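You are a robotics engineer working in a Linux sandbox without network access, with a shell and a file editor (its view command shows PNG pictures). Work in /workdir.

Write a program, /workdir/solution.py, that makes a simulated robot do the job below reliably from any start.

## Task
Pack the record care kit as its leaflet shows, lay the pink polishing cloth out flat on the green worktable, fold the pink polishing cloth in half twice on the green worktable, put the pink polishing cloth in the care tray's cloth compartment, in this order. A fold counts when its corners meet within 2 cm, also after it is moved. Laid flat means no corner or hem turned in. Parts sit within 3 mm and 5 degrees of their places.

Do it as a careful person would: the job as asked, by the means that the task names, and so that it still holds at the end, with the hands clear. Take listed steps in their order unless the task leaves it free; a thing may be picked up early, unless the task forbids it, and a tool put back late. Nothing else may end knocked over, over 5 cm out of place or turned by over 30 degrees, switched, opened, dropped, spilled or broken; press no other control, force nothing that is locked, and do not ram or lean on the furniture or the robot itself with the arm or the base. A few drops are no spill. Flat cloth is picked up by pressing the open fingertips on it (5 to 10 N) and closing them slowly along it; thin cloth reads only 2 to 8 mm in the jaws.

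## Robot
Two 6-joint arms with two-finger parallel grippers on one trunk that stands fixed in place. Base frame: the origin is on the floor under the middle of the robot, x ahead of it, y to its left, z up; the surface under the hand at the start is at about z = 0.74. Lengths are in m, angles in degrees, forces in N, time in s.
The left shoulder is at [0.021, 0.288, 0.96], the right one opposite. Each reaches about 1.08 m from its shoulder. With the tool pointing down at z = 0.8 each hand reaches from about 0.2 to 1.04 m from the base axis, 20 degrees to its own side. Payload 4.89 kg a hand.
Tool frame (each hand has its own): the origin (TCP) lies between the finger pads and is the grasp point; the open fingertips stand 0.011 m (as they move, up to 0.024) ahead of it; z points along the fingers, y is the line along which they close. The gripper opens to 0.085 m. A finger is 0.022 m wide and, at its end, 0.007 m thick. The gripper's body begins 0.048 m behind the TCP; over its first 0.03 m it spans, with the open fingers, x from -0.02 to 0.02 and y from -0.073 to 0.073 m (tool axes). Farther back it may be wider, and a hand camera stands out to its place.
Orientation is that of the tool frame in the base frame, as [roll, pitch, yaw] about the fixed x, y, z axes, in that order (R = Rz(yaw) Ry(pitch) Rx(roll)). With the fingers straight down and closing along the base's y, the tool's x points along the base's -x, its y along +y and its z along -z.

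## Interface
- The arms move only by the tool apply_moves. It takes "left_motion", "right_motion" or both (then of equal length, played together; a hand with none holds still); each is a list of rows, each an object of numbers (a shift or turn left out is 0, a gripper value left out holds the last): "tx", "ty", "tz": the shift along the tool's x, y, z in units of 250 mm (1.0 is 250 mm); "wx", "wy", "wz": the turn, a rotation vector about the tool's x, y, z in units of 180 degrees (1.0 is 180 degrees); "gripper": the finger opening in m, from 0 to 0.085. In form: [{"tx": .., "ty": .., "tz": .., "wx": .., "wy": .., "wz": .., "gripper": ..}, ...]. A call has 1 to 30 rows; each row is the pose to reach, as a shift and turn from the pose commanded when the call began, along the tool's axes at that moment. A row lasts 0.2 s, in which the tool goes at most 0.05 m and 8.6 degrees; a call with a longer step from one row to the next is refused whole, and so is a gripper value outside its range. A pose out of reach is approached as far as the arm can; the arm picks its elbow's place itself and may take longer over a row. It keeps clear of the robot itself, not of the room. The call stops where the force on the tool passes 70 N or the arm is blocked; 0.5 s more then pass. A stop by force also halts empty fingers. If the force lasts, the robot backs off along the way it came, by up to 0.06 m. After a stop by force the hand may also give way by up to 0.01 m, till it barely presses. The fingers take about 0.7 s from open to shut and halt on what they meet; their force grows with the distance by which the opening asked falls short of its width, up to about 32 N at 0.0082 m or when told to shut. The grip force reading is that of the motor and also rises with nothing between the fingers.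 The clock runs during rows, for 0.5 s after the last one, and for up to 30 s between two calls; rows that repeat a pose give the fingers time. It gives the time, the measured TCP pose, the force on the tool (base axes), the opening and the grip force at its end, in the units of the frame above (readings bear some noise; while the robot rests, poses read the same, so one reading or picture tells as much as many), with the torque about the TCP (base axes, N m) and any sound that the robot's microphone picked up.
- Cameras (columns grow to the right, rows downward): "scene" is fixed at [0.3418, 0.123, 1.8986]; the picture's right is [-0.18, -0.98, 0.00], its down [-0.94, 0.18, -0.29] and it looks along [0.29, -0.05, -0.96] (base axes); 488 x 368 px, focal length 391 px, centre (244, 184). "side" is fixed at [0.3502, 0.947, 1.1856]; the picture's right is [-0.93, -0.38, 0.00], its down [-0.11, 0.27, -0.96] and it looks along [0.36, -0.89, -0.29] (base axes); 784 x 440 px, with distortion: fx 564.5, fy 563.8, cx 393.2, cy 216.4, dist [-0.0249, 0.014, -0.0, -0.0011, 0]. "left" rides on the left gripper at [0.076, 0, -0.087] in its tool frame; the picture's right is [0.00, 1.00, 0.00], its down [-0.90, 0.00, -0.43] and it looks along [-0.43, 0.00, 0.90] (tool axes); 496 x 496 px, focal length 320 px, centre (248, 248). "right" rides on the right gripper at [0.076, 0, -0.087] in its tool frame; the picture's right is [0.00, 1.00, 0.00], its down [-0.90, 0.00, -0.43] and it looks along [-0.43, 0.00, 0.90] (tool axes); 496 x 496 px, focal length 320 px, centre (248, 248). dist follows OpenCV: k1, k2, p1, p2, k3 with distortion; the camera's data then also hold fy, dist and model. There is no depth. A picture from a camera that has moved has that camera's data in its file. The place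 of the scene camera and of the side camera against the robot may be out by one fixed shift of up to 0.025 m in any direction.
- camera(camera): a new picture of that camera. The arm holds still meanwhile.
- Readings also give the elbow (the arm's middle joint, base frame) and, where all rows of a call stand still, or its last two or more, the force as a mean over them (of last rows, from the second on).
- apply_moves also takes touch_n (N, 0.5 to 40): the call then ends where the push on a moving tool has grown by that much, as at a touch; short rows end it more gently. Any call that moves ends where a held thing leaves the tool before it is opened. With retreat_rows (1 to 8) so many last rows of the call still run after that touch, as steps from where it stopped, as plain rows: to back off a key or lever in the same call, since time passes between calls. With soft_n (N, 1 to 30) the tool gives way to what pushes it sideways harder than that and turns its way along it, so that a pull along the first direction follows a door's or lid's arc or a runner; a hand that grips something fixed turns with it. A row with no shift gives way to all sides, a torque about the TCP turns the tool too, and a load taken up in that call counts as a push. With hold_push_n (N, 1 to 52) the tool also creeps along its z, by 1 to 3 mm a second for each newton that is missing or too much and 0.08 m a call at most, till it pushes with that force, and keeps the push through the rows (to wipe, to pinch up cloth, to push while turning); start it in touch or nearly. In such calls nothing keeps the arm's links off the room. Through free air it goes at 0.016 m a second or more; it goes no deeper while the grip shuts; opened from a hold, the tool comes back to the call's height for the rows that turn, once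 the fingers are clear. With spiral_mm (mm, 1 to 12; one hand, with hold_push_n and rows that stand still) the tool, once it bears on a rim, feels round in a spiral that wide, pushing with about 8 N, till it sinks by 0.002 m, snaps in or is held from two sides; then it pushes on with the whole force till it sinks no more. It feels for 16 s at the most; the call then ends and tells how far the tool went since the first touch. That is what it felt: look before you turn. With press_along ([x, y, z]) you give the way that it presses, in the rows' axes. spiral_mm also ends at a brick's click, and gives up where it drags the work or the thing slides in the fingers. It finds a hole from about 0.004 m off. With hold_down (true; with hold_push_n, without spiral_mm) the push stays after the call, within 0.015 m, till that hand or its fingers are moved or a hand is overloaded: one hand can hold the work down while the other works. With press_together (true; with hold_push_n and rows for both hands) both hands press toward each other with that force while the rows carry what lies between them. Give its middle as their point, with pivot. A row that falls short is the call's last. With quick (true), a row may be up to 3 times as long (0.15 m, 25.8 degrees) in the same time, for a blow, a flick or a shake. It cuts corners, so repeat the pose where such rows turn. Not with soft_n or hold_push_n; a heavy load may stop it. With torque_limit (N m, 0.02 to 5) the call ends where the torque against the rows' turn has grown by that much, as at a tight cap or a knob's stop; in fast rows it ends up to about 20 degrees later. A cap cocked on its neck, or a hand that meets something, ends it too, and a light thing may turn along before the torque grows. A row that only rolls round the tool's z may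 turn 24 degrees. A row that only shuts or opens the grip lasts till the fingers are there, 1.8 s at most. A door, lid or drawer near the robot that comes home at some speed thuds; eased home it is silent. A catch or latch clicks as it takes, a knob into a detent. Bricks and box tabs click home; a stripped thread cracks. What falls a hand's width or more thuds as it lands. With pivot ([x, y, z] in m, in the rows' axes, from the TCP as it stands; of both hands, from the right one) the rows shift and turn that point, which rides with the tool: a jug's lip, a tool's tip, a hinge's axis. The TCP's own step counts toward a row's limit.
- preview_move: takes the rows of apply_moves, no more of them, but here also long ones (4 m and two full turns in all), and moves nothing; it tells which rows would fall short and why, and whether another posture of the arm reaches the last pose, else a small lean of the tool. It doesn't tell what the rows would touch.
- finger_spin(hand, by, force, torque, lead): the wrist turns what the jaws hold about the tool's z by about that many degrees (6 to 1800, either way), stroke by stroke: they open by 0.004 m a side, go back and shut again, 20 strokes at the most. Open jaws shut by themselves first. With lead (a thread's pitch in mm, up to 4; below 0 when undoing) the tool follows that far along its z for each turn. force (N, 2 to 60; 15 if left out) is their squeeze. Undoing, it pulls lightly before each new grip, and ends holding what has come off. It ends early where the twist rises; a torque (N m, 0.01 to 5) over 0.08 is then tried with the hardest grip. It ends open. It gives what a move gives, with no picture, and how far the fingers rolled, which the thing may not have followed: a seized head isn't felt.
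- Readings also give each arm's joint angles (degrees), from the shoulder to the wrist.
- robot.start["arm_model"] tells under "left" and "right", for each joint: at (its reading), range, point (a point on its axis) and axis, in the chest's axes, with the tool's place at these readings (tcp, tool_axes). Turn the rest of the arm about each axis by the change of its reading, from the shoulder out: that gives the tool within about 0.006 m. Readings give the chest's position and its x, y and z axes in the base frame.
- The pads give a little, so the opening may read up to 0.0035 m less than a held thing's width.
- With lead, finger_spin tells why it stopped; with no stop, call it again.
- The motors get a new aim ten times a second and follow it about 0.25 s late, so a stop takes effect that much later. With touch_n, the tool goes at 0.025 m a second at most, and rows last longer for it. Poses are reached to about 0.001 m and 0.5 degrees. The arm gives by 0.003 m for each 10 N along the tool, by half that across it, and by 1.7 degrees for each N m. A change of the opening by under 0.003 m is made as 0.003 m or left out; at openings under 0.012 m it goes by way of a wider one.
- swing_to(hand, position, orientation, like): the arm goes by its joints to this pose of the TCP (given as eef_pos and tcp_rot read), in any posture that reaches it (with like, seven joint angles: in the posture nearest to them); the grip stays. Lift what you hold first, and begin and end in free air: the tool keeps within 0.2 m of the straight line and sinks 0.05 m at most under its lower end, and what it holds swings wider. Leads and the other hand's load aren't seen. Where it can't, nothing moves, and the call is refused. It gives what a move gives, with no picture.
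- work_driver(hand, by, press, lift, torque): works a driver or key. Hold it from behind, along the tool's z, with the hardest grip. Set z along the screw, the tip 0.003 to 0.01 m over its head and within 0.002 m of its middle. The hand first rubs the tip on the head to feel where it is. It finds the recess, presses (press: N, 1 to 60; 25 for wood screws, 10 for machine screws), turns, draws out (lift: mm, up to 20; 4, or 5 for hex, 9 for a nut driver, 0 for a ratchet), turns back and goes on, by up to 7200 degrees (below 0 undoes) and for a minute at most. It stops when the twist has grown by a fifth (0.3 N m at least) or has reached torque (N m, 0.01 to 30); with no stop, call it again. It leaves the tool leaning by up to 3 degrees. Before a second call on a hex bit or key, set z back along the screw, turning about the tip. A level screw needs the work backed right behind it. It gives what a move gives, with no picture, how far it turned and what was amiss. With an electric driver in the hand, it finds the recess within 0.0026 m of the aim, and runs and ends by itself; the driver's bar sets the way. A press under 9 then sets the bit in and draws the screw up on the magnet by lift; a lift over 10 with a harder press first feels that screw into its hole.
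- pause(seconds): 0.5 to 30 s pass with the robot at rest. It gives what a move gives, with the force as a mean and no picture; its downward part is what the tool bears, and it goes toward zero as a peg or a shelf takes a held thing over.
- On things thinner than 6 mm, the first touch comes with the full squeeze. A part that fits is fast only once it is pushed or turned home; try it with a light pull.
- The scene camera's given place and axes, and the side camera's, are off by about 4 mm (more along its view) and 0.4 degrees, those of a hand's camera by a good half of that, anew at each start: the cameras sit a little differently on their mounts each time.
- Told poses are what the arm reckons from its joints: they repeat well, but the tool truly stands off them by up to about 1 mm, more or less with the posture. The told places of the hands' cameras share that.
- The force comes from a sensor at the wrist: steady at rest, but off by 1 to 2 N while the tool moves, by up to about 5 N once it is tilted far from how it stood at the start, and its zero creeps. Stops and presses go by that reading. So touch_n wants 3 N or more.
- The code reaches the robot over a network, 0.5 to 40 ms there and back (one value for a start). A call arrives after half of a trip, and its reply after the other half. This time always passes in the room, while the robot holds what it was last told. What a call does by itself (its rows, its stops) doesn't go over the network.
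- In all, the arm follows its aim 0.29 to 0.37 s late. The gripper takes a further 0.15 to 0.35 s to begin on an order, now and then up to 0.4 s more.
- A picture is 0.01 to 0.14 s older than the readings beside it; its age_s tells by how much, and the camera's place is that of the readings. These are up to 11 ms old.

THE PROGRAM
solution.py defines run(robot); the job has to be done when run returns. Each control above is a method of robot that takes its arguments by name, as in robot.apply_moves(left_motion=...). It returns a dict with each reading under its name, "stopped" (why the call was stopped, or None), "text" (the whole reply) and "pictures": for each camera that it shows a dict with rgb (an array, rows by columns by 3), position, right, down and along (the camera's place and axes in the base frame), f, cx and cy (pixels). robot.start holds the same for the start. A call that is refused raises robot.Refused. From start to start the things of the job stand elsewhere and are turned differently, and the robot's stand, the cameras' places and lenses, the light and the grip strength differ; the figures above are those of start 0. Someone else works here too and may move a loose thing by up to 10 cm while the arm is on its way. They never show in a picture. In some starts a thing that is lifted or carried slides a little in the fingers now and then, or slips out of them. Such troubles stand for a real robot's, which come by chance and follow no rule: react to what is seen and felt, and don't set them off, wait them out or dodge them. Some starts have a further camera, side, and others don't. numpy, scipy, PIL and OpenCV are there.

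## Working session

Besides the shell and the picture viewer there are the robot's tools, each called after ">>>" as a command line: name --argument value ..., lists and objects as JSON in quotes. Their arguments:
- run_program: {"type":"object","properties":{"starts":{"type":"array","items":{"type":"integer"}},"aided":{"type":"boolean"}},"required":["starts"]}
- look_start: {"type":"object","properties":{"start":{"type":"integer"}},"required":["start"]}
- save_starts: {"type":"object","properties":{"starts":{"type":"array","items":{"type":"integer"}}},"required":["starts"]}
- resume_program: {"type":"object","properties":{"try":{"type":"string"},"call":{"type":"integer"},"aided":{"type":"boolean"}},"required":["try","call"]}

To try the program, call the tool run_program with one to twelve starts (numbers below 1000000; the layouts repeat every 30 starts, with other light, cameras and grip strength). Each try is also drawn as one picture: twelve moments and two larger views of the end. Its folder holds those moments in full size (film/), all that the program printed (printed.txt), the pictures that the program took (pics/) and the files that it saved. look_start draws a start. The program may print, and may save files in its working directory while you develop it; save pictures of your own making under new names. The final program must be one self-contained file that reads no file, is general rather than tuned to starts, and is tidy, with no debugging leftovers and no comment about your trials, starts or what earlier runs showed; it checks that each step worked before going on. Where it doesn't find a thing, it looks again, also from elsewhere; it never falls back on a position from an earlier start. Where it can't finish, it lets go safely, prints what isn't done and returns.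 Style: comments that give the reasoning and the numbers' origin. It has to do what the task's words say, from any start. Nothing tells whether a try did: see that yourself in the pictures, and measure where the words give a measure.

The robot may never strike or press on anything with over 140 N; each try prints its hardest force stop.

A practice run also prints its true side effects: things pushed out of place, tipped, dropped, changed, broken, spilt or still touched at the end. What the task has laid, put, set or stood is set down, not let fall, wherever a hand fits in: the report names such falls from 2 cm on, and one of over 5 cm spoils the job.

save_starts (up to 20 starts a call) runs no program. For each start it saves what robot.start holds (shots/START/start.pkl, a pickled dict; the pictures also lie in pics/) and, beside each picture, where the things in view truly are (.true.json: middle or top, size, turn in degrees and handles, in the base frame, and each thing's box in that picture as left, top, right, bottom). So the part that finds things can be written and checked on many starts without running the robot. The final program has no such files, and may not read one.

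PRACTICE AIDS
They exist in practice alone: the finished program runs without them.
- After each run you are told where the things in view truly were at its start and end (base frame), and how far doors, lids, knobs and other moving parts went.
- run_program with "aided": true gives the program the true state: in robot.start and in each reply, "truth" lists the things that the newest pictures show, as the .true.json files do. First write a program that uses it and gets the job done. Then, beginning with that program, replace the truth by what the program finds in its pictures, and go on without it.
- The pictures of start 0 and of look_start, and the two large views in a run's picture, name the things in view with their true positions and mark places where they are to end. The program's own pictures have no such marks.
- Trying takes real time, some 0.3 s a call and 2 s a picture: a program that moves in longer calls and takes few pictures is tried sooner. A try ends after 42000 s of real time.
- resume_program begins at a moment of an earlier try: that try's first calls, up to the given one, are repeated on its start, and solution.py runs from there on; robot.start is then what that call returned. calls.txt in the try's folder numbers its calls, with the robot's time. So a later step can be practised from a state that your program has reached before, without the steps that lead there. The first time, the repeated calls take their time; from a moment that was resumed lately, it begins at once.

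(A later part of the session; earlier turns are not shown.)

```bash
cd /workdir; cat src/50_bench.py src/55_pack.py
```

```text
# ------------------------------------------------------------------------------------------------
# What is known of the bench
# ------------------------------------------------------------------------------------------------

SAFE_Z = 0.89                       # the TCP's height at which shut fingers pass over the tall bottle
PARKED = {"left": tool([0.40, 0.60, 1.05]), "right": tool([0.42, -0.45, 1.05])}
TRAY_MET = 0.35                     # a true fit meets about 0.7 of the tray's borders, a false one under 0.2


def overlook(point, height, yaw=0.0, lean=12.0):
    """A tool pose whose camera is that high over the table and has the point clear of the fingers."""
    frame = tool(np.zeros(3), yaw, lean * toward(yaw))
    eye = np.array([*(np.asarray(point)[:2] - 0.03 * height * toward(yaw)), TABLE_Z + height])
    return shifted(frame, eye - apply(frame, CAMERA_IN_TOOL[:3, 3]))


@functools.lru_cache(maxsize=None)
def hand_points(opening):
    """Points over the gripper, its camera and the wrist, for clearance checks; the first 60 are on a fingertip."""
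    weights = np.array([np.prod(np.where(list(itertools.product((0, 1), repeat=3)), mix, 1 - np.array(mix)), 1)
                        for mix in itertools.product((0, 0.33, 0.67, 1), (0, 0.25, 0.5, 0.75, 1), (0, 0.5, 1))])
    camera = [(x, y, z) for z in (-0.072, -0.125) for x in (0.04, 0.10) for y in (-0.028, 0.028)]
    wrist = [(x, y, z) for z in (-0.16, -0.30) for x in (-0.06, 0.06) for y in (-0.06, 0.06)]
    return np.vstack([weights @ block for block in [*hand_blocks(opening), np.array(camera), np.array(wrist)]])


class Bench:
    """The tray and the parts as last seen, and the cameras that see them."""

    def __init__(self, robot):
        self.robot = robot
        self.arms = Arms(robot)
        self.mount = {hand: np.eye(4) for hand in HANDS}
        self.tray = None
        self.loose = {}             # part -> frame
        self.packed = []
        self.wide_views = []

    def look(self, hand):
        picture = self.robot.camera(camera=hand)["pictures"][hand]
        return View(picture, self.mount[hand], self.arms.gap(hand))

    def view_from(self, hand, frame):
        """Go there over the top of everything, and take a picture."""
        here = self.arms.aim[hand]
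        way = [at_height(here, SAFE_Z)] if here[2, 3] < SAFE_Z - 0.005 else []
        self.arms.travel(**{hand: way + [frame]})
        return self.look(hand)

    def places(self):
        return {**self.loose, **{part: self.tray @ part.pocket for part in self.packed}}

    def clearance(self, points, but=None):
        """The least distance of these points from the parts and the tray."""
        local = apply(inverse(self.tray), points)
        foam, cloth = (outside(size, local - [x, 0, 0]) for x, size in (FOAM_BAY, CLOTH_BAY))
        walls = np.maximum(outside(TRAY_SIZE, local), -np.minimum(foam, cloth))
        least = min(block_distance(across, local[:, 2] - top).min()
                    for across, top in ((walls, TRAY_TOP), (foam, FOAM_TOP), (cloth, POCKET_FLOOR)))
        for part, frame in self.places().items():
            near = points[dist(points, part.middle(frame)) < np.hypot(part.radius, part.height / 2) + 0.03]
            if part is not but and len(near):
                least = min(least, part.distance(apply(inverse(frame), near)).min())
        return least

    def without_parts(self, view, extra=()):
        """A copy of the view in which the known parts block the sight."""
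        other = copy.copy(view)
        other.clear = view.clear.copy()
        for part, frame in [*self.places().items(), *extra]:
            other.hide(apply(frame, part.edge))
        return other

    def track_tray(self, views, held=()):
        """Bring the tray's place up to date, searching if it has been moved; False if it isn't to be seen."""
        def fit_from(frame):
            self.tray = frame
            return refine_tray(frame, [self.without_parts(view, held) for view in views], self.packed)[::2]

        before = self.tray
        fits = [] if before is None else [fit_from(before)]
        if not fits or fits[0][1] < 1.5 * TRAY_MET:
            fits.append(fit_from(search_tray(views, self.packed, before)))
        frame, met = max(fits, key=lambda fit: fit[1])
        # In deep shade few borders are met; then it does if the search comes out at the old place.
        seen = met > TRAY_MET or (before is not None and dist(fits[1][0][:3, 3], before[:3, 3]) < 0.003)
        self.tray = frame if seen else before
        return seen

    def calibrate(self, hand, far_views):
        """A hand camera sits some millimetres off its told place, more than the pockets' 1 mm of play.

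        Seen from three sides, the tray gives its own place and the camera's seat together.
        """
        for _ in range(3):
            middle = apply(self.tray, [FOAM_BAY[0], 0, 0])[:2]
            slack = self.arms.slack_yaw(hand, middle)
            views = [self.view_from(hand, tool([*(middle + 0.04 * toward(slack + yaw)), z], slack + yaw))
                     for yaw, z in ((-100, 0.90), (5, 0.95), (110, 0.89))]
            frame, mount, met = refine_tray(self.tray, views + far_views, self.packed, mount=self.mount[hand])
            if min(refine_tray(frame, [view], self.packed, reaches=(2,))[2] for view in views) > TRAY_MET:
                self.tray, self.mount[hand] = frame, mount
                return
            # The views disagree, so the tray was moved meanwhile.
            for view in views + far_views:
                view.frame = view.told @ self.mount[hand]
            far_views = [self.view_from(hand, overlook(middle, 0.42))]
            self.track_tray(far_views)
        raise GiveUp("the tray could not be measured")

    def overview(self, round_number=0):
        """Views of the right half of the table from high up; each further round stands elsewhere."""
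        offset = 0.07 * toward(137 * round_number) * (round_number > 0)
        middle = np.array([0.53, -0.20]) if self.tray is None else self.tray[:2, 3] - [0.08, 0]
        spots = [middle + offset + [0, y] for y in (-0.14, 0.03, 0.20, 0.37)[:3 + (round_number > 0)]]
        spots.sort(key=lambda spot: spot[1] * np.sign(middle[1] - self.arms.aim["right"][1, 3] + 1e-6))
        self.wide_views = [self.view_from("right", overlook(spot, 0.42)) for spot in spots]
        return self.wide_views

    def take_stock(self):
        """Find the tray, calibrate the right camera on it and find the parts."""
        self.arms.travel(grip={hand: WIDE_OPEN for hand in HANDS}, left=PARKED["left"],
                         right=overlook([0.53, -0.34], 0.42))
        for round_number in range(4):
            views = self.overview(round_number)
            if self.track_tray(views):
                self.calibrate("right", views)
                self.loose = search_parts(KIT, views, self.tray, {})
                return
        raise GiveUp("the tray was not found")

    def recheck(self, views):
        """Drop what these views should show and don't, and look in them for what is missing."""
        for part, frame in list(self.loose.items()):
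            shown = [view for view in views if view.sees(view.project(apply(frame, part.edge))).mean() > 0.8]
            if shown:
                score, frame = slide(part, [frame], shown, square_of_shifts(0.004, 0.001))[0]
                if likeness(part, frame, shown)[0] < DOUBTFUL:
                    del self.loose[part]
        missing = [part for part in KIT if part not in self.places()]
        if missing:
            self.loose.update(search_parts(missing, views, self.tray, self.places()))

    def is_seated(self, part, views):
        """Whether the views show the part down in its pocket; one on the rim stands 10 mm higher."""
        home = self.tray @ part.pocket
        frame = refine(part.seated, home, views, (0, 1) if part.round else (0, 1, 5), (4, 3, 2))
        return (dist(frame[:3, 3], home[:3, 3]) < 0.0025 and turn_between(frame, home) < 4
                and likeness(part.seated, frame, views)[0] > DOUBTFUL)

    def hunt(self, part):
        """Search the table and the tray for a lost part, from new places each time."""
        for round_number in range(4):
            views = self.overview(round_number)
            self.track_tray(views)
            self.recheck(views)
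            if part not in self.loose:
                self.loose.update(search_parts([part], views, self.tray, self.places(), on_tray=True))
            if part in self.loose:
                return
        raise GiveUp(f"the {part.name} was not found")


# ------------------------------------------------------------------------------------------------
# Packing
# ------------------------------------------------------------------------------------------------

SQUEEZE = 0.008                     # asking for this much under a part's width gives the full grip
RELEASE = 0.006                     # the jaws open by this much to let go between close neighbours
MOST_LEAN = 56.0                    # leaning further, the gripper's body would meet the table

# frame: the TCP's pose in the part's frame; aside: how far off centre the open jaws come down.
Grasp = collections.namedtuple("Grasp", "frame width aside merit")


def backed_off(frame, distance):
    return shifted(frame, -distance * frame[:3, 2])


def lean_of(rotation):
    """How far a tool's fingers point away from straight down."""
    return angle_between(rotation[:3, 2], -UP)


def standing_grasps(part):
    """From straight above, at the part's own grip.

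    Higher up or off the middle only where room is short, and leaning only too near the robot's body.
    """
    sides = [(yaw, part.grip_width, 0.0) for yaw in range(0, 360, 15 if part.round else 180)]
    if not part.round:
        sides += [(yaw, width, shift) for yaw in (0, 180) for width, shift in
                  ((part.grip_width, part.size[0] / 4), (part.grip_width, -part.size[0] / 4))]
        sides += [(yaw, part.size[0], 0.0) for yaw in (90, 270) if part.size[0] < 0.07]
    for (yaw, width, shift), (rise, lean) in itertools.product(sides, ((0, 0), (0.005, 0), (0.003, 16), (0.003, -16))):
        tips = pose([shift, 0, part.grip_height + rise], spin(UP, yaw) @ DOWN @ spin([0, 1, 0], lean))
        yield Grasp(backed_off(tips, fingertip(width)), width, 0.0,
                    -0.003 * ((rise > 0) + (shift != 0) + (width != part.grip_width)) - 0.02 * (lean != 0))


def tumbled_grasps(part, frame):
    """For a part that lies on its side or its top.

    Best is a hand that leans toward the part's top: a quarter turn about the closing line then stands
    the part up. Where there is no room for that, any grasp serves to move it to a free place.
    """
    axis, ground = frame[:3, 2], apply(frame, part.edge)[:, 2].min()
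    if not part.round:
        lines = [line for line in frame[:3, :3].T if abs(line[2]) < 0.6]
    elif axis[2] < -0.7:
        lines = [frame[:3, :3] @ [*toward(yaw), 0] for yaw in range(0, 180, 30)]
    else:
        lines = [unit(np.cross(UP, axis))]
    rolls = part.round and axis[2] >= -0.7
    for line, side, lean, share in itertools.product(lines, (1, -1), (54, 45, 20, 0, -20, -45),
                                                     (0.42, 0.22, 0.62, 0.88) if rolls else (0.5,)):
        along = spin(line, lean) @ unit(line * line[2] - UP)
        hand = pose(apply(frame, UP * share * part.height),
                    np.column_stack([np.cross(side * line, along), side * line, along]))
        rise = ground + 0.002 - apply(hand, hand_points(0.03)[:60, :] * [1, 0, 1])[:, 2].min()
        hand = backed_off(hand, max(rise, 0.0) / -along[2])
        skin = apply(inverse(hand) @ frame, part.skin)
        between = skin[(abs(skin[:, 0]) < 0.012) & (skin[:, 2] < 0.020)]
        if len(between) and np.ptp(between[:, 1]) < 0.075:
            grasp = inverse(frame) @ hand
            tilt = angle_between(next_attitude(frame[:3, :3], grasp)[:, 2], UP)
            merit = 1e-4 * (angle_between(axis, UP) - tilt) + 0.002 * hand[2, 0] - 0.004 * abs(share - 0.42)
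            for aside in (0.0, 0.004, -0.004) if rolls else (0.0,):     # a cylinder rolls into the jaws
                yield Grasp(grasp, np.ptp(between[:, 1]), aside, merit - abs(aside))


def next_attitude(rotation, grasp):
    """The most upright way in which a part that is held like that can be set down squarely."""
    options = []
    for face in np.vstack([np.eye(3), -np.eye(3)]):
        if abs(face[2]) < 0.5:      # on its side: the one that is most nearly up, the jaws staying level
            face = unit(face - grasp[:3, 1] * (face @ grasp[:3, 1]) + 1e-6 * UP)
        attitude = swing(rotation @ face, UP) @ rotation
        lean = lean_of(attitude @ grasp[:3, :3])
        options.append((lean > MOST_LEAN, round(-face[2]), lean, attitude))
    return min(options, key=lambda option: option[:3])[3]


class Packer:
    """Puts the parts in their pockets with the right hand."""

    def __init__(self, bench):
        self.bench, self.arms = bench, bench.arms
        self.part = None            # the part in the jaws,
        self.held = None            # its pose in the tool's frame,
        self.width = 0.0            # and its width between the pads

    def pack_all(self):
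        bench, tries = self.bench, collections.Counter()
        while len(bench.packed) < len(KIT) or not self.all_seated():
            part = next(part for part in KIT if part not in bench.packed)
            tries[part] += 1
            if tries[part] > 12:
                raise GiveUp(f"the {part.name} could not be packed")
            self.pack(part, tries[part])

    def all_seated(self):
        """A last look at the whole kit; what isn't seated counts as loose again."""
        bench = self.bench
        middle = apply(bench.tray, [FOAM_BAY[0], 0, 0])
        doubted = list(bench.packed)
        for offset in ([0.02, 0], [-0.03, 0.07], [0.07, -0.07]):
            view = bench.view_from("right", overlook(middle[:2] + offset, 0.27))
            bench.track_tray([view])
            doubted = [part for part in doubted if not bench.is_seated(part, [view])]
            if not doubted:
                return True
        for part in doubted:
            self.unpack(part)
        return False

    def unpack(self, part):
        self.bench.packed.remove(part)
        self.bench.loose[part] = self.bench.tray @ part.pocket

    def pack(self, part, attempt):
        """One go at a part. If anything is amiss it ends with the hand empty and up, for a new look."""
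        if part not in self.bench.loose:
            self.bench.hunt(part)
        view = self.look_over(part, attempt)
        if view is None or not self.pick(part, view):
            return
        if not self.insert() and self.holding():
            self.set_down()
        if self.part is not None:       # it has slipped out, and is searched for in the next go
            self.let_go(self.width + RELEASE)

    def look_over(self, part, attempt):
        """A view of the part from above and a little aside, from a new side in each attempt.

        None if the part has gone, or if it sits in its pocket after all.
        """
        bench = self.bench
        place = part.middle(bench.loose.pop(part))[:2]
        aside = 0.05 * toward(bearing(bench.tray[:2, 3] - place) + 100 * (attempt - 1))
        view = bench.view_from("right", overlook(place + aside, 0.29))
        bench.track_tray([view])
        if dist(place, apply(bench.tray, part.pocket[:3, 3])[:2]) < 0.01 and bench.is_seated(part, [view]):
            bench.packed.append(part)
            return None
        bench.loose.update(search_parts([part], [view], bench.tray, bench.places(), hints=[place]))
        bench.recheck([view])
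        return view if part in bench.loose else None

    # Choosing the grasp

    def seats(self, part, grasp, width):
        """Tool poses that have the part in its pocket and room to let go, best first, each with its merit."""
        bench, options = self.bench, []
        points = hand_points(round(width + RELEASE, 3))
        middle = apply(bench.tray, [FOAM_BAY[0], 0, 0])
        for yaw in range(0, 360, 15 if part.round else 180):
            frame = bench.tray @ part.pocket @ pose(np.zeros(3), spin(UP, yaw)) @ grasp
            if self.arms.wrist_allows("right", frame) and lean_of(frame) < 20:
                room = bench.clearance(apply(frame, points), part)
                merit = (min(room, 0.002)
                         - 0.004 * dist(apply(frame, CAMERA_IN_TOOL[:3, 3])[:2], middle[:2])   # a view of the tray
                         - 3e-6 * abs(self.arms.split("right", frame)[1])
                         - 0.002 * (not part.round and bool(part.marks) and yaw == 180))       # labels all one way
                if room > -0.0005:
                    options.append((merit, frame))
        return sorted(options, key=lambda option: -option[0])

    def choose_grasp(self, part, frame):
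        """The best grasp that has room and is within reach, and the opening to come down with."""
        bench, options = self.bench, []
        standing = angle_between(frame[:3, 2], UP) < 50
        ground = apply(frame, part.edge)[:, 2].min()
        for grasp in standing_grasps(part) if standing else tumbled_grasps(part, frame):
            hand = frame @ grasp.frame @ pose([0, grasp.aside, 0])
            if not self.arms.wrist_allows("right", hand):
                continue
            merit = grasp.merit - 4e-6 * abs(self.arms.split("right", hand)[1])
            if standing and not part.round:
                merit += max([seat[0] for seat in self.seats(part, grasp.frame, grasp.width)], default=-0.01)
            for play in (0.016, 0.011, 0.006):
                opening = round(min(grasp.width + play, WIDE_OPEN), 3)
                points = apply(hand, hand_points(opening))
                # The way in counts too: the fingertips pass all points behind their last place.
                points = np.vstack([points] + [points[:240] - back * hand[:3, 2] for back in (0.015, 0.03)])
                room = bench.clearance(points, part)
                if points[:, 2].min() > ground + 0.0005 and room > -0.001:
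                    options.append((merit + min(room, play / 2) - 0.01 * (room < 0.001), hand, grasp, opening))
        for _, hand, grasp, opening in sorted(options, key=lambda option: -option[0])[:60]:
            if self.arms.can_reach(right=[at_height(hand, SAFE_Z), backed_off(hand, 0.04), hand]):
                return grasp, opening
        raise GiveUp(f"there is no room to take the {part.name}")

    # The moves

    def holding(self):
        """The pads give by up to 3.5 mm; empty, the jaws close by the whole squeeze."""
        left = "left the tool" in (self.arms.reply["stopped"] or "")
        return not left and self.arms.gap("right") > self.width - 0.0055

    def let_go(self, opening):
        """Open and draw straight back, then up."""
        self.arms.set_grip(right=min(opening, WIDE_OPEN))
        self.part = None
        here = self.arms.aim["right"]
        back = backed_off(here, 0.04)
        self.arms.move(right=[backed_off(here, 0.015), back, at_height(back, max(SAFE_Z, back[2, 3] + 0.02))],
                       settle=1)

    def pick(self, part, far_view):
        """Take the part. False if the hand is still empty."""
        bench, arms = self.bench, self.arms
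        for _ in range(3):
            frame = bench.loose[part]
            grasp, opening = self.choose_grasp(part, frame)
            # The last look is from just over the part, so that it can hardly have been moved since.
            proud = -apply(inverse(grasp.frame), part.edge)[:, 2].min() + fingertip(opening)
            hover = backed_off(frame @ grasp.frame, proud + 0.014)
            here = arms.aim["right"]
            level = max(SAFE_Z, hover[2, 3])
            arms.travel(grip={"right": opening},
                        right=[at_height(here, max(level, here[2, 3])), at_height(hover, level), hover])
            found = self.confirm(part, frame, far_view, bench.look("right"))
            if found is None:
                return False
            if dist(found[:3, 3], frame[:3, 3]) < 0.012 and turn_between(found, frame) < 12:
                break
        else:
            return False
        hand = found @ grasp.frame @ pose([0, grasp.aside, 0])
        arms.move(right=backed_off(hand, proud + 0.005))
        arrived = arms.move(right=hand, step=0.01, options={"touch_n": 5})
        if arrived or dist(arms.pose("right")[:3, 3], hand[:3, 3]) < 0.003:
            self.width = grasp.width
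            arms.set_grip(right=self.width - SQUEEZE)
            if self.holding() and arms.gap("right") < self.width + 0.004:
                # The jaws centre the part between them; along the pads it stays where it was.
                miss = apply(inverse(arms.pose("right")), hand[:3, 3]) * [1, 0, 1]
                self.part, self.held = part, pose(miss) @ inverse(grasp.frame)
                del bench.loose[part]
                return True
        self.let_go(opening)
        return False

    def confirm(self, part, frame, far_view, view):
        """The part's pose from both views; None if the near one doesn't show it there any more."""
        bench = self.bench
        _, alone = fit_at(part, part.middle(frame), [view], bench.tray)
        _, found = fit_part(part, [frame, alone], [far_view, view], grounds_at(frame[:3, 3], bench.tray))
        score, score_alone = (likeness(part, fit, [view])[0] for fit in (found, alone))
        if score < max(DOUBTFUL, score_alone - 0.4):
            bench.loose[part] = alone
            return None
        if part.round:
            found[:3, :3] = swing(frame[:3, 2], found[:3, 2]) @ frame[:3, :3]
        bench.loose[part] = found
        return found

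    def carry(self, goal):
        """Take the part to over its goal, as low as it safely goes, as one does with what could drop."""
        arms, start = self.arms, self.arms.aim["right"]
        points = np.vstack([hand_points(round(self.width, 3))[::3], apply(self.held, self.part.edge[::2])])
        line = [start] + arms.line("right", start, goal, arms.rows_needed("right", start, goal, 0.035, 7.5))
        for foot in np.arange(TRAY_TOP + 0.02, 0.92, 0.005):
            way = [shifted(frame, UP * (foot - apply(frame, points)[:, 2].min())) for frame in line]
            if (way[0][2, 3] > start[2, 3] - 0.02
                    and self.bench.clearance(np.vstack([apply(frame, points) for frame in way])) > 0.012):
                break
        first = at_height(start, min(way[0][2, 3], start[2, 3] + 0.01))
        return arms.move(right=[first, *way], settle=1) and self.holding()

    def look_at_held(self, view):
        """Bring the part's pose in the jaws up to date: it may have slid along the pads or turned on them."""
        part, hand = self.part, self.arms.pose("right")
        kept = refine(part, hand @ self.held, [view], (0, 1), (4, 3, 2))
        shifts = square_of_shifts(0.016, 0.002)[:, [0, 2, 1]] @ hand[:3, :3].T
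        turned = [hand @ pose(np.zeros(3), spin([0, 1, 0], angle)) @ self.held for angle in range(-24, 25, 6)]
        slid = max((refine(part, frame, [view], reaches=(4, 3, 2)) for _, frame in slide(part, turned, [view], shifts)[:3]),
                   key=lambda frame: likeness(part, frame, [view])[0])
        if likeness(part, slid, [view])[0] > likeness(part, kept, [view])[0] + 0.25:
            self.held = inverse(hand) @ slid
        elif dist(kept[:3, 3], (hand @ self.held)[:3, 3]) < 0.002:
            self.held = inverse(hand) @ kept

    def insert(self):
        """Put the held part in its pocket and let go. False if it is still held, or lost on the way."""
        bench, arms, part = self.bench, self.arms, self.part
        for _ in range(4):
            seats = self.seats(part, inverse(self.held), self.width)
            if not seats or not self.carry(seats[0][1]):
                return False
            home = inverse(bench.tray) @ seats[0][1] @ self.held
            view = bench.look("right")
            self.look_at_held(view)
            if not bench.track_tray([view], [(part, arms.pose("right") @ self.held)]):
                return False
            goal = bench.tray @ home @ inverse(self.held)
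            if dist(goal[:2, 3], arms.aim["right"][:2, 3]) < 0.006 and turn_between(goal, arms.aim["right"]) < 5:
                break
        else:
            return False

        def standing_proud():
            return arms.pose("right")[2, 3] - goal[2, 3]

        way = [at_height(goal, arms.aim["right"][2, 3]), shifted(goal, UP * (POCKET_DEPTH + 0.004))]
        if not (arms.move(right=way, step=0.02) and self.holding()):
            return False
        arms.move(right=shifted(goal, -UP * 0.0005), step=0.0025, options={"touch_n": 4})
        # A part that has entered only needs pushing on; feeling round would drag the light tray about.
        if 0.0015 < standing_proud() < POCKET_DEPTH - 0.0015 and self.holding():
            arms.move(right=at_height(arms.aim["right"], goal[2, 3] - 0.0005), step=0.002, options={"touch_n": 7})
        if standing_proud() > 0.003 and self.holding():
            arms.play({"right": [arms.aim["right"]] * 3}, hold_push_n=8, spiral_mm=4)
        if standing_proud() > 0.003 and self.holding():
            arms.move(right=shifted(arms.aim["right"], UP * 0.025), step=0.015)
            return False
        self.let_go(self.width + RELEASE)
        view = bench.look("right")
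        bench.packed.append(part)
        bench.track_tray([view])
        if not bench.is_seated(part, [view]):
            self.unpack(part)
        return True

    def free_spots(self):
        """Flat, bare places for the held part, as (x, y, ground): near ones with room all round first."""
        here, part = self.arms.aim["right"][:2, 3], self.part
        plan, spots = Plan(here - 0.35, here + 0.35, 0.005), []
        reach = np.hypot(part.radius, part.height / 4)
        for name, ground in (("table", TABLE_Z), ("board", BOARD_Z)):
            bare = np.any([seen & (odds > 0.5) for odds, seen in
                           (plan.straighten(view, view.odds(name), ground) for view in self.bench.wide_views)], 0)
            room = ndimage.distance_transform_edt(np.pad(bare, 1))[1:-1:3, 1:-1:3] * plan.cell - reach
            spots += [(dist(place, here) - 4 * min(free, 0.04), np.array([*place, ground]))
                      for place, free in zip(plan.points[::3, ::3][room > 0.008], room[room > 0.008])]
        return [spot for _, spot in sorted(spots, key=lambda spot: spot[0])]

    def set_down(self):
        """Set the held part on a free place, as upright as the grasp allows, to be taken afresh."""
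        bench, arms, part = self.bench, self.arms, self.part
        attitude = next_attitude((arms.aim["right"] @ self.held)[:3, :3], inverse(self.held))
        yaws = [0, 45, -45, 90, -90, 135, -135, 180]
        if attitude[2, 2] < 0.7:        # lying, its top should point away from the robot for the next grasp
            yaws.sort(key=lambda yaw: abs(wrap(bearing(attitude[:, 2]) + yaw)))
        opening = min(self.width + 0.015, WIDE_OPEN)
        points = np.vstack([hand_points(round(opening, 3)), apply(self.held, part.edge)])
        for spot, yaw in itertools.product(self.free_spots()[:400:3], yaws):
            frame = resting(part, spot, spin(UP, yaw) @ attitude, spot[2])
            goal = frame @ inverse(self.held)
            if (arms.wrist_allows("right", goal) and bench.clearance(apply(goal, points)) > 0.02
                    and arms.can_reach(right=[shifted(arms.aim["right"], UP * 0.05), shifted(goal, UP * 0.05), goal])):
                break
        else:
            raise GiveUp(f"there is no free place to set down the {part.name}")
        if self.carry(goal):
            arms.move(right=shifted(goal, UP * 0.016), step=0.02)
            arms.move(right=shifted(goal, -UP * 0.012), step=0.003, options={"touch_n": 3.5})
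            self.let_go(opening)
            bench.loose[part] = frame
```

```bash
cd /workdir; cat dev/c0.py dev/k0.py dev/shim.py dev/trace.py; ls dev
```

```text
def truth(tag):
    t = TRUTH.get('pink polishing cloth')
    if not t: return np.zeros((4, 3))
    C = np.array(t['own_corners']); d = lambda i, j: '%.0f' % (1000 * dist(C[i], C[j]))
    log('CLOTH', tag, *['%.0f,%.0f,%.0f' % tuple((c - [0, 0, TABLE_Z]) * 1000) for c in C], 'open', t['lies_open'], 'top %.0f' % (1000 * (t['top_z'] - TABLE_Z)), 'd', d(0, 1), d(1, 2), d(2, 3), d(3, 0), 'x', d(0, 2), d(1, 3)); LAST[:] = C; return C
LAST = np.zeros((4, 3))
def who(tip):
    d = dist(LAST[:, :2], tip); return '*%d' % d.argmin() if d.min() < 0.015 else '-'
_see = ClothHands.see
def see(self, *a, **k):
    o = _see(self, *a, **k); C = truth('see'); q = o.quad()
    log('  OUT sides', (dist(q, np.roll(q, -1, 0)) * 1000).round(), 'span', (1000 * o.spans()).round(), 'area %.3f' % (o.area / CLOTH_SIDE ** 2), 'FLAT' * bool(lies_flat(o)), o.real.all(), *['%.0f,%.0f:%.2f%s' % (*c.tip * 1000, c.chance, who(c.tip)) for c in sorted(o.corners(), key=lambda c: -c.chance)[:5]])
    return o
ClothHands.see = see
_lg = ClothHands.let_go
def lg(self, *hands, **kw):
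    SPY[0].camera('scene'); truth('letgo'); _lg(self, *hands, **kw)
ClothHands.let_go = lg
_dr = ClothHands.drape
def dr(self, hands, *a, **kw):
    SPY[0].camera('side' if 'side' in SPY[0].start.get('pictures', {'side': 1}) else 'scene'); truth('hanging')
    log('  GRIP', *['%s:%s/%.0f' % (h[0], dist(LAST, self.tip(h)).argmin(), 1000 * dist(LAST, self.tip(h)).min()) for h in hands], '%.0f' % (1000 * dist(*map(self.tip, HANDS))), a[0])
    return _dr(self, hands, *a, **kw)
ClothHands.drape = dr
_pi = ClothHands.close
def pi(self, hands, **k):
    g = {h: self.arms.gap(h) for h in hands}; _pi(self, hands, **k)
    if SPY[0].tag.startswith(('fold_twice', 'stow')): SPY[0].camera(list(hands)[0]); truth('taken')
    log('  PINCH', *['%s %.0f,%.0f g%.0f lean%.0f -> %.1f;' % (h[0], *self.tip(h)[:2] * 1000, g[h] * 1000, np.hypot(*self.lean(h)), 1000 * self.arms.gap(h)) for h in hands])
ClothHands.close = pi
_su = ClothHands.survey
def su(self):
    _su(self); log('SPOT', self.spot, self.far_x, TRUTH.get('green worktable', {}).get('top'))
ClothHands.survey = su
trace(Flattener, 'smooth', 'spread', 'pull', 'draw', 'lay_flat', enter=True); trace(Folder, 'fold_once', 'fold_twice', 'stow', 'put_away', enter=True); trace(ClothHands, 'take', 'drape')

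def prepare(robot):
    """Stock, the two parts left of the board, survey."""
    r = Spy(robot); SPY.append(r); bench = Bench(r)
    bench.take_stock(); _pickle.dump((bench.mount, bench.tray), open('mount.pkl', 'wb'))
    if not _os.environ.get('NOPACK'):
        packer = Packer(bench)
        for part in [p for p in KIT if TN[p.name].startswith(('silver', 'blue'))]:
            for k in range(1, 5):
                if part not in bench.packed and (part not in bench.loose or part.middle(bench.loose[part])[1] > bench.tray[1, 3] + 0.12 or k > 1): packer.pack(part, k)
    f = Folder(bench); f.survey(); return r, f
def variant(n, salt=0):
    import zlib
    return zlib.crc32(repr((salt, SPY[0].start['pictures']['scene']['rgb'][::40, ::40].sum())).encode()) % n
def guarded(body):
    def run(robot):
        try: body(*prepare(robot)); log('DONE')
        except GiveUp as e: log('GIVEUP', e)
        except Exception:
            import traceback; log('CRASH', traceback.format_exc())
        SPY[0].camera('scene'); truth('end')
    return run
def cheat():
    """Corner chances and pairs from the truth."""
    def worth(self, c): return (1.0 if dist(LAST[:, :2], c.tip).min() < 0.009 else 0.3 if who(c.tip) != '-' else 0.05) * c.chance * 0.4 ** sum(dist(c.tip, p) < 0.04 for p in self.tried)
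    Flattener.worth = worth
    old = Flattener.pairs
    def pairs(self, cloth, corners):
        odd = lambda a, b: (dist(LAST[:, :2], a.tip).argmin() - dist(LAST[:, :2], b.tip).argmin()) % 2
        return sorted([(w * (1 if odd(a, b) else 0.05), a, b) for w, a, b in old(self, cloth, corners)], key=lambda e: -e[0])
    Flattener.pairs = pairs
LIMIT = [4800]
_see2 = ClothHands.see
def see2(self, *a, **k):
    if _time.time() - SPY[0].t0 > LIMIT[0] and SPY[0].tag.startswith('lay_flat'):
        _see2(self, *a, **k); raise GiveUp('dev time')
    return _see2(self, *a, **k)
ClothHands.see = see2
import random as _random
RNG = _random.Random()
ORDER = [0, 1, 2, 3]; AX = [AHEAD]
def look_truth():
    SPY[0].camera('scene'); return np.array(TRUTH['pink polishing cloth']['own_corners']) * 1000, 1000 * (TRUTH['pink polishing cloth']['top_z'] - TABLE_Z)
def side(): SPY[0].camera('side' if 'side' in SPY[0].start.get('pictures', {'side': 1}) else 'scene')
def f0(a): return ' '.join('%4.0f' % x for x in a)
def strip_order(u):
    S, top = look_truth(); far = np.argsort(-S[:, :2] @ u)
    # the upper layer is the one whose corners are higher on average
    a, b = far[:2]; na = [k for k in far[2:] if (k - a) % 2][0]; nb = [k for k in far[2:] if k != na][0]
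    ORDER[:] = [a, b, nb, na] if S[a, 2] + S[na, 2] > S[b, 2] + S[nb, 2] else [b, a, na, nb]
    return S[ORDER], top
def rec_strip(tag, u):
    S, top = strip_order(u); v = left_of(u)
    log('R', tag, 'far', f0([(S[1] - S[0])[:2] @ u, (S[1] - S[0])[:2] @ v]), 'near', f0([(S[2] - S[3])[:2] @ u, (S[2] - S[3])[:2] @ v]), 'z', f0(S[:, 2] - 740), 'top %.0f' % top, 'ord', ''.join(map(str, ORDER)))
    return S
def rec(tag, u=None, cloth=None):
    u = AX[0] if u is None else u
    F, top = look_truth(); F = F[ORDER]; D = F - F[0]
    err = max(dist(a, b) for a in F for b in F)
    log('R', tag, '| al', f0(D[1:, :2] @ u), 'lat', f0(D[1:, :2] @ left_of(u)), 'dz', f0(D[1:, 2]), 'top %.0f' % top, '| err %.0f' % err, '' if cloth is None else 'spans %s' % (1000 * cloth.spans()).round())
    return err
def flat_and_strip(f):
    for _ in range(2):
        cloth = f.lay_flat()
        f.fold_once(cloth); cloth = f.see((0.34, 0.42, 0.48), TABLE_Z + 0.002)
        if lies_folded(cloth, CLOTH_SIDE): return cloth
        log('R badstrip')
    raise GiveUp('no strip')
def iron(f, hand, points, yaw, force=12.0, opening=0.022):
    """Press the fingertips down at each point."""
    for k, point in enumerate(points):
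        p = f.pinches(hand, yaw, [(point, opening)])
        if not p: log('R noiron'); return
        if k == 0: f.approach(**{hand: p[0]})
        f.arms.move(**{hand: [at_height(f.arms.aim[hand], max(f.arms.aim[hand][2, 3], p[0].frame[2, 3] + 0.025)), shifted(p[0].frame, 0.025 * UP)]})
        f.arms.play({hand: [shifted(p[0].frame, h * UP) for h in (0.012, 0.004, 0.003 - GIVE * force, 0.003 - GIVE * force, 0.003 - GIVE * force, 0.003 - GIVE * force)]}, sprung=True)
        log('  IRON', f.arms.force(hand))
        f.arms.move(**{hand: shifted(p[0].frame, 0.025 * UP)})
LIMIT[0] = 900
cheat()

# ---- development shim (not part of the final program)
import time as _time, pickle as _pickle, os as _os
np.set_printoptions(precision=4, suppress=True, linewidth=220)
_log = open('log.txt', 'w', buffering=1)
def log(*a): print(*a, file=_log)
TRUTH = {}
class Spy:
    """Wraps the robot: logs calls, keeps the truth, saves pictures with their data."""
    def __init__(s, robot):
        s._r = robot; s.Refused = robot.Refused; s.n = 0; s.t0 = _time.time(); s.tag = ''
        s.start = dict(robot.start); s.note(robot.start); s.last = s.start; s.calls = 0
        if 'left_eef_pos' not in s.start:
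            s.start.update(robot.pause(seconds=0.5))
        if 'arm_model' not in s.start:
            s.start['arm_model'] = {'left': {'point': [[0.06, 0.42, 0]]}, 'right': {'point': [[0.06, -0.42, 0]]}}
        s.meta = []
    def note(s, r):
        for t in r.get('truth', []) or []: TRUTH[t['name']] = t
    def camera(s, camera):
        r = s._r.camera(camera=camera); s.note(r); s.calls += 1
        p = r['pictures'][camera]; s.n += 1
        _pickle.dump(dict(pic={k: (cv2.imencode('.png', v)[1] if k == 'rgb' else v) for k, v in p.items()}, camera=camera, truth=r.get('truth'), all=dict(TRUTH), tag=s.tag,
                          last={k: v for k, v in s.last.items() if k not in ('pictures', 'truth', 'text')}), open('v%03d.pkl' % s.n, 'wb'))
        log(' [%d] pic v%03d' % (s.calls, s.n), camera, s.tag)
        return r
    def preview_move(s, **kw):
        r = s._r.preview_move(**kw); s.calls += 1
        if any('fall short' in k for k in r): log(' [%d] preview' % s.calls, r['text'].replace('\n', ' | ')[:300])
        return r
    def __getattr__(s, name):
        f = getattr(s._r, name)
        def call(**kw):
            t0 = _time.time(); r = f(**kw); s.last = r; s.calls += 1
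            hs = [h for h in HANDS if h + '_motion' in kw] or HANDS
            n = len(kw.get(hs[0] + '_motion', []))
            log(' [%d]' % s.calls, name[:5], n, {k: v for k, v in kw.items() if 'motion' not in k} or '', 'real %.0f/%.0f' % (_time.time() - t0, _time.time() - s.t0), 't', r.get('time'), r['stopped'] or '',
                *[(h[0], r[h + '_eef_pos'], r[h + '_tcp_rot'], r[h + '_ft_force'], r[h + '_finger_gap']) for h in hs],
                *[l for l in r['text'].split('\n') if not l.startswith(('time', 'left', 'right', 'chest', 'truth'))])
            return r
        return call

def _short(x):
    if isinstance(x, Part): return x.name
    if isinstance(x, np.ndarray): return ('T%s/%.0f' % (x[:3, 3].round(4), angle_between(x[:3, 2], UP))) if x.shape == (4, 4) else str(x.round(3)) if x.size < 9 else 'arr'
    if isinstance(x, (tuple, list)): return '(' + ','.join(map(_short, x[:6])) + ')'
    if isinstance(x, dict): return '{' + ','.join(_short(k) for k in x) + '}'
    if isinstance(x, (float, np.floating)): return '%.4g' % x
    if isinstance(x, (bool, np.bool_, int, str, type(None), np.integer)): return str(x)
    return '.'
SPY = []
def trace(owner, *names, enter=False):
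    for name in names:
        def wrap_(f, name=name):
            def g(*a, **k):
                args = ','.join(s for s in map(_short, a) if s != '.')
                if enter:
                    log('>', name, args)
                    if SPY: old, SPY[0].tag = SPY[0].tag, name + ':' + args[:24]
                r = f(*a, **k)
                if enter and SPY: SPY[0].tag = old
                log('<', name, args[:40] if enter else args[:120], '->', _short(r)); return r
            return g
        if owner is None: globals()[name] = wrap_(globals()[name])
        else: setattr(owner, name, wrap_(getattr(owner, name)))
TN = dict(zip([p.name for p in KIT], ['green bubble level', 'walnut record brush', 'purple stylus gel pot', 'black stylus scale', 'silver record weight', 'red stylus box', 'yellow stylus brush', 'orange cleaner bottle', 'blue cleaner bottle', 'brass spindle adapter']))
def report_parts():
    t = TRUTH.get('record care tray')
    if not t: return
    T = pose([*t['centre'][:2], 0], spin(UP, t['yaw'])); bad = []
    for p in KIT:
        q = TRUTH.get(TN[p.name])
        if q and (dist(p.middle(T @ p.pocket), q['centre']) > 0.003 or q['tilt'] > 4): bad.append((p.name, q['centre'], q['tilt']))
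    log('RESULT parts not seated:', bad)
R.sh
base0.py
base1.py
build.sh
c0.py
c1.py
c2.py
c3.py
c4.py
c5.py
c6.py
cf.py
cg.py
ch.py
cl.sh
colstat.py
coltab.py
cq.py
crop.py
cs.py
cx.py
d2.py
de.py
dl.py
e1.py
e2.py
e3.py
e4.py
e5.py
e6.py
e7.py
e8.py
f1.py
f2.py
f2.sh
f3.py
f4.py
fl.sh
flat.py
fp.py
g1.py
g10.py
g11.py
g2.py
g3.py
g4.py
g5.py
g6.py
g7.py
g8.py
g9.py
gp.py
gs.py
h1.py
h2.py
h3.py
hang.py
idx.py
ins.py
k0.py
k1.py
k2.py
k3.py
k4.py
k5.py
k6.py
left.py
lg.sh
lib.py
log.txt
m1.py
md.py
mkq.py
mkstate.py
mock.py
mock2.py
mock3.py
mont.py
mounts.pkl
ov.py
ov.sh
ov2.py
p1.py
p2.py
pc.py
pk.py
prof.py
q0.py
q1.py
qs.py
r0.py
r1.py
r2.py
raw.py
res.sh
rs.sh
s1.py
sh.py
shim.py
sl.py
state.py
state2.py
sv.py
trace.py
tray_fit.py
tv.py
util.py
v1.py
x1.py
x10.py
x11.py
x12.py
x2.py
x3.py
x4.py
x5.py
x6.py
x7.py
x8.py
x9.py
zh.py
zs.py
zz.py
```

```bash
cd /workdir; grep -h '^R ' runs/070_start*/log.txt | head -150; cat dev/R.sh; cat dev/mock2.py | head -80
```

```text
R strip far   -5    1 near   -4   -2 z   10    1    3    4 top 13 ord 0123
R arch force 0 over 0 stow (0.014, 0.05) spans [136. 263.]
R raised out  -15  -13  -12  -13 al  -18  -17   21   20 gaps 85.1 3.2
R seen   -1   -2  129 |  -12   -4  106 open 75 s 56
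R closed None 4.9 F -0
R clamped out   -8   -6   -0   -5 al  -52  -49   51   51 gaps 4.9 3.2
R s 49
R plumb | al  -11  -18  -24 lat   -3    1    5 dz   -6   -5    3 top 143 | err 25 
R laid | al    2    1  -18 lat   -3   -0    6 dz  -13  -15  -14 top 50 | err 24 
R free | al    4    3  -15 lat   -4   -1    7 dz  -11  -13  -12 top 19 | err 22 spans [133. 135.]
R stowed True | al   31   25   19 lat   19   19   12 dz   -9  -13  -13 top 36 | err 37 
R strip far   -4   -1 near   -2   -1 z    3    1    4    5 top 10 ord 0123
R arch force 0 over 0 stow (0.006, 0.04) spans [132. 260.]
R raised out  -16  -15  -17  -16 al  -19  -17   18   18 gaps 85.1 3.2
R seen    6    4  129 |   -6    3  110 open 75 s 56
R closed None 4.5 F 2
R clamped out   -8   -7   -5   -7 al  -54  -51   56   60 gaps 4.5 3.2
R s 54
R plumb | al    0  -16  -27 lat   -7   -2    3 dz   -5   -5    7 top 144 | err 32 
R laid | al    3    1  -10 lat   -7   -2    1 dz   -2   -6   -6 top 53 | err 16 
R free | al    4    2   -9 lat   -7   -1    1 dz   -2   -5   -6 top 20 | err 16 spans [133. 135.]
R stowed True | al    4   -1   -2 lat    2   -2   -9 dz   -1   -4   -5 top 30 | err 13 
R strip far    5    4 near    3   -2 z    3    1    1    2 top 10 ord 1230
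R arch force 0 over 1 stow (0.006, 0.04) spans [133. 260.]
R raised out  -17  -17  -18  -20 al  -16  -15   14   16 gaps 85.2 3.6
R seen    5    2  126 |   -8    2  111 open 75 s 56
R closed None 4.4 F 0
R clamped out   -2   -1   -7   -8 al  -55  -54   47   50 gaps 4.4 3.6
R s 49
R plumb | al   -7  -17  -17 lat   -0   -1    2 dz  -10   -7   -3 top 142 | err 18 
R laid | al    9    3   -2 lat   -1   -3    1 dz   -2   -4   -4 top 49 | err 11 
R free | al    8    3   -2 lat   -0   -1    4 dz   -3   -5   -5 top 15 | err 11 spans [131. 136.]
R stowed True | al   -1   -3   -9 lat   12    9    4 dz   -2   -4   -4 top 31 | err 12 
R strip far    5    3 near    1   -0 z    3    1    1    3 top 5 ord 1230
R arch force 0 over 1 stow (0.014, 0.05) spans [132. 261.]
R raised out  -17  -17  -21  -22 al  -16  -16   12   13 gaps 85.1 3.1
R seen    3   -1  130 |  -11   -1  115 open 75 s 56
R closed None 3.9 F -1
R clamped out   -7   -6   -8  -10 al  -52  -52   48   49 gaps 3.9 3.1
R s 48
R plumb | al  -11  -22  -24 lat    1   -7    2 dz  -10  -10   -4 top 143 | err 25 
R laid | al    9    9   -1 lat    2   -8   -1 dz   -5   -5   -5 top 48 | err 13 
R free | al    8    8   -2 lat    1   -5    3 dz   -4   -5   -5 top 15 | err 13 spans [132. 135.]
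R stowed True | al   11   13    4 lat   21   19   11 dz    0   -4   -5 top 42 | err 24 
R strip far   -5   -1 near   -2   -1 z    3    1    4    7 top 12 ord 0123
R arch force 20 over 0 stow (0.014, 0.05) spans [133. 262.]
R raised out  -12  -11  -17  -17 al   -9   -9   10   11 gaps 85.3 4.1
R seen    2   -2  131 |   -7   -2  121 open 77 s 52
R closed None 5.6 F 18
R clamped out   -0   -1   -1   -0 al  -48  -46   46   54 gaps 4.8 4.1
R plumb | al  -13  -42  -38 lat   -6  -21   -5 dz   -3  -11   -1 top 141 | err 48 
R laid | al   -0   14   -4 lat   -4  -16   -3 dz   -2   -3   -3 top 50 | err 22 
R free | al   -1   13   -5 lat   -4  -16   -3 dz   -2   -3   -3 top 20 | err 22 spans [133. 143.]
R stowed True | al   24   37   28 lat   14   17   12 dz    2    0    0 top 38 | err 41 
R strip far   -1   -2 near    1   -1 z    3    1    1    3 top 12 ord 0123
R arch force 20 over 0 stow (0.006, 0.04) spans [134. 261.]
R raised out  -16  -14  -17  -17 al   -9  -10    7    8 gaps 85.3 3.2
R seen    4    1  126 |   -4    0  118 open 80 s 52
R closed None 12.5 F 28
R clamped out   -0   -1    2    1 al  -53  -51   52   52 gaps 4.5 3.2
R plumb | al   -0  -20  -22 lat   -2   -3   -1 dz   -3   -3    0 top 141 | err 22 
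R laid | al    0   -2  -10 lat   -2   -4   -0 dz   -2   -3   -3 top 49 | err 11 
R free | al    1   -0   -9 lat   -1   -2    2 dz   -1   -3   -3 top 24 | err 10 spans [131. 132.]
R stowed True | al   -0    2    0 lat   -1   -3   -8 dz   -2   -3   -4 top 36 | err 9 
R strip far   -4   -2 near    1   -1 z    3    1    5    7 top 15 ord 0123
R arch force 0 over 0 stow (0.006, 0.04) spans [135. 260.]
R raised out  -15  -13  -16  -16 al  -18  -17   16   18 gaps 85.1 3.0
R seen    4   -4  128 |   -9   -4  111 open 75 s 56
R closed None 4.2 F 0
R clamped out   -6   -5   -2   -3 al  -51  -48   52   54 gaps 4.2 3.0
R s 49
R plumb | al   -0  -14  -32 lat   -6    0    5 dz   -3   -3    5 top 142 | err 34 
R laid | al    4   -0  -12 lat   -7   -6   -3 dz   -1   -4   -4 top 50 | err 17 
R free | al    5    2  -10 lat   -8   -5   -0 dz   -1   -4   -5 top 21 | err 18 spans [134. 135.]
R stowed True | al    8    5   -0 lat    1   -2   -8 dz   -1   -5   -5 top 37 | err 13 
R strip far   -4   -2 near    0    0 z    3    2    1    3 top 13 ord 0123
R arch force 20 over 0 stow (0.014, 0.05) spans [135. 262.]
R raised out  -14  -12  -17  -17 al  -12  -11    9   10 gaps 84.8 3.6
R seen    2    3  131 |   -8    3  120 open 74 s 52
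R closed None 6.0 F 23
R clamped out   -1    1   -1    2 al  -51  -49   47   53 gaps 4.4 3.6
R plumb | al   -1  -28  -29 lat   -4  -14   -3 dz   -1   -9    1 top 141 | err 33 
R laid | al   -0    9   -7 lat   -2  -17   -6 dz   -2   -4   -8 top 50 | err 20 
R free | al    1   10   -4 lat   -1  -14   -4 dz   -2   -5   -8 top 18 | err 18 spans [135. 142.]
R stowed False | al   26   37   30 lat   19   24   18 dz    9    3   -3 top 39 | err 44 
R strip far  -12   -3 near   -7   -1 z    4    2    1    2 top 11 ord 0123
R arch force 0 over 0 stow (0.006, 0.04) spans [132. 263.]
R raised out  -14  -12  -18  -17 al  -18  -18   18   17 gaps 85.0 3.1
R seen    4   -1  130 |   -8   -1  112 open 75 s 56
R closed None 3.9 F 0
R clamped out   -4   -9   -4   -5 al  -54  -45   54   55 gaps 3.9 3.1
R s 51
R plumb | al  -12  -22  -26 lat  -13   -7   -1 dz   -5  -10    0 top 142 | err 26 
R laid | al    5    5   -8 lat  -15  -10   -6 dz   -2   -4   -5 top 51 | err 16 
R free | al    3    5   -8 lat  -12   -5   -2 dz   -2   -4   -5 top 22 | err 15 spans [132. 137.]
R stowed False | al   35   30   27 lat   15   17    8 dz    7   -1   -2 top 50 | err 38 
R strip far  -12   -3 near   -5   -2 z    4    2    1    2 top 12 ord 0123
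R arch force 20 over 0 stow (0.014, 0.05) spans [132. 262.]
R raised out  -14  -12  -17  -17 al  -11   -9   11   12 gaps 85.3 3.2
R seen    2    0  133 |   -8    1  122 open 74 s 52
R closed None 4.3 F 19
R clamped out    0   -2   -1    2 al  -49  -43   48   56 gaps 4.1 3.2
R plumb | al  -15  -46  -40 lat   -3  -18    1 dz    0  -11    2 top 141 | err 51 
R laid | al    1   13   -6 lat   -5  -16   -4 dz   -4   -7   -7 top 51 | err 22 
R free | al   -1   11   -7 lat   -4  -15   -2 dz   -2   -6   -6 top 20 | err 22 spans [132. 141.]
R stowed True | al   22   33   28 lat   25   32   28 dz    4   -2   -3 top 37 | err 46 
R strip far    3    2 near   -1   -2 z    3    1    1    2 top 8 ord 1230
R arch force 0 over 0 stow (0.006, 0.04) spans [132. 260.]
R raised out  -18  -18  -21  -21 al  -16  -16   12   12 gaps 85.2 3.3
R seen    0    2  127 |  -12   -1  113 open 75 s 56
R closed None 3.9 F 0
R clamped out   -5   -4   -8   -8 al  -56  -56   47   47 gaps 3.9 3.3
R s 49
R plumb | al    1  -17  -20 lat    4    2    2 dz   -6   -8   -4 top 141 | err 21 
R laid | al    7    6   -3 lat    0   -6   -2 dz   -2   -5   -5 top 48 | err 11 
R free | al    6    6   -4 lat    0   -3    2 dz   -2   -5   -5 top 16 | err 10 spans [133. 135.]
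R stowed True | al   -3   -2   -7 lat    6    5   -3 dz   -2   -4   -5 top 29 | err 11 
R strip far    3   -3 near    2    0 z    3    1    1    5 top 8 ord 1230
R arch force 20 over 0 stow (0.014, 0.05) spans [136. 261.]
R raised out  -19  -18  -18  -19 al   -6   -7    6    7 gaps 84.8 3.6
R seen    3    0  131 |   -8   -0  124 open 83 s 52
R closed None 44.0 F 14
R clamped out   -7   -5   -4   -4 al  -42  -40   49   49 gaps 12.5 3.6
R plumb | al   13  -20  -27 lat  -13    4    6 dz   -8   -4   -1 top 141 | err 45 
R laid | al   12   -1   -4 lat  -11   -4   -2 dz    0   -1   -2 top 51 | err 19 
R free | al   12    3   -1 lat  -12   -2    0 dz    0   -2   -3 top 18 | err 18 spans [131. 141.]
R stowed True | al   21   11    7 lat   19   16   13 dz    3   -1   -2 top 37 | err 28 
#!/bin/bash
for r in /workdir/runs/$1*; do echo "== ${r##*/} $(grep -o 'real [0-9]*/[0-9]*' $r/log.txt | tail -1)"; grep -E '^R |GIVEUP|CRASH|Error' $r/log.txt | sed 's/^R / /; s/   */ /g' | grep -E "${2:-.}"; done
"""Dry run of the cloth code on drawn pictures: python dev/mock2.py [start]"""
import sys,os,runpy,numpy as np,cv2
sys.path.insert(0,'/workdir/dev'); from mock import *
n=int(sys.argv[1]) if len(sys.argv)>1 else 0; r=Robot(n); T={t['name']:t for t in r.truth}; os.makedirs('/tmp/mock',exist_ok=True); os.chdir('/tmp/mock')
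G=runpy.run_path('/workdir/solution.py'); G=G['run'].__globals__
tx,ty=T['green worktable']['top'][:2]; C=np.array(T['pink polishing cloth']['own_corners'])[:,:2]
d=G['unit'](C[2]-C[3]); l=G['left_of'](d); a=C[3]; b=C[2]
shape=[np.array([a,a+.07*d-.0*l-.05*l, (a+b)/2-.04*l, b-.05*d-.05*l, b, b-.05*d+.05*l,(a+b)/2+.16*l,a+.05*d+.07*l])]
def cam(s,camera):
    p=dict(s.start['pictures'].get(camera,s.start['pictures']['scene']))
    if camera in s.p:
        R=s.R[camera]; p.update(position=s.p[camera]+R@[.076,0,-.087],right=R[:,1],down=R@[-.903,0,-.43],along=R@[-.43,0,.903])
        V=G['View'](p); im=np.zeros((496,496,3),'u1')+90
        P=V.on_plane(np.dstack(np.meshgrid(np.arange(496),np.arange(496))),.74)
        im[(P[...,0]>tx-.32)&(P[...,0]<tx+.27)&(abs(P[...,1]-ty)<.70)]=(117,136,114); im[(P[...,0]>tx-.29)&(P[...,0]<tx+.06)&(abs(P[...,1]-ty)<.2)]=(168,148,123)
        cv2.fillPoly(im,[V.project(np.insert(shape[0],2,.759 if shape[0][:,1].mean()<ty+.2 else .742,axis=1)).clip(-3000,3000).round().astype('i4')],(135,60,80)); p['rgb']=im
    return dict(pictures={camera:p},truth=s.truth,stopped=None,text='')
Robot.camera=cam
def ts(self): self.packed=list(G["KIT"]); self.tray=G['pose']([*T['record care tray']['centre'][:2],0],G['spin'](G['UP'],T['record care tray']['yaw']))
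G['Bench'].take_stock=ts; G['Bench'].track_tray=lambda s,*a: True
sq=np.array([[-1,-1],[1,-1],[1,1],[-1,1.]])
def after(cls,name,f):
    g=getattr(cls,name)
    def h(self,*a,**k): x=g(self,*a,**k); shape[0]=f(self,*a); return x
    setattr(cls,name,h)
def pulled(s,c,*a):
    a=s.landing; d=G['unit'](C[2]-a); l=G['left_of'](d); b=a+.25*d
    return np.array([a,a+.05*d-.05*l,b-.05*d-.05*l,b,b-.05*d+.05*l,(a+b)/2+.16*l,a+.05*d+.05*l])
F=G['Folder']; R=lambda a:G['spin'](G['UP'],a)[:2,:2].T; W=[0]
def wiped(s,*a): W[0]+=1; return s.spot+sq*([.118,.122] if W[0]<4 else .128)
after(F,'pull',pulled); after(F,'smooth',wiped); after(F,'spread',wiped); after(F,'fold_once',lambda s,*a:s.place+(sq*[.128,.064])@R(15)); after(F,'stow',lambda s,*a:s.place+sq*.064); after(F,'fold_twice',lambda s,*a:s.place+sq*.064@R(15))
ST=[]; MS=[]; HD=[1]; pl=G['Arms'].play
def play(self,tracks,*a,**k):
    for h,t in tracks.items():
        m=max(self.stretch(h,f) for f in t); ST.append(round(m,3))
        if m>.99: G['log']('OVERSTRETCH',h,m)
    if G['SPY'][0].tag.startswith('fold_twice'):
        from scipy.spatial import cKDTree
        n=len(next(iter(tracks.values()))); gr=(a[0] if a else k.get('grip')) or {}
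        for i in range(n):
            P=[G['apply'](tracks[h][i] if h in tracks else self.aim[h],G['hand_points'](round(max(self.gap(h),gr[h] if isinstance(gr.get(h),float) else 0),3))) for h in ('left','right')]
            HD.append(cKDTree(P[0]).query(P[1])[0].min()); MS.extend(round(self.stretch(h,t[i]),2) for h,t in tracks.items())
        G['log']('HD',round(min(HD[-n:]),3))
    return pl(self,tracks,*a,**k)
G['Arms'].play=play
os.environ['NOPACK']='1'; G['run'](r); print(n,'sim time',round(r.t),'max stretch',max(ST))
print('min stretch',min(MS),'least hand distance',round(min(HD),3))
```

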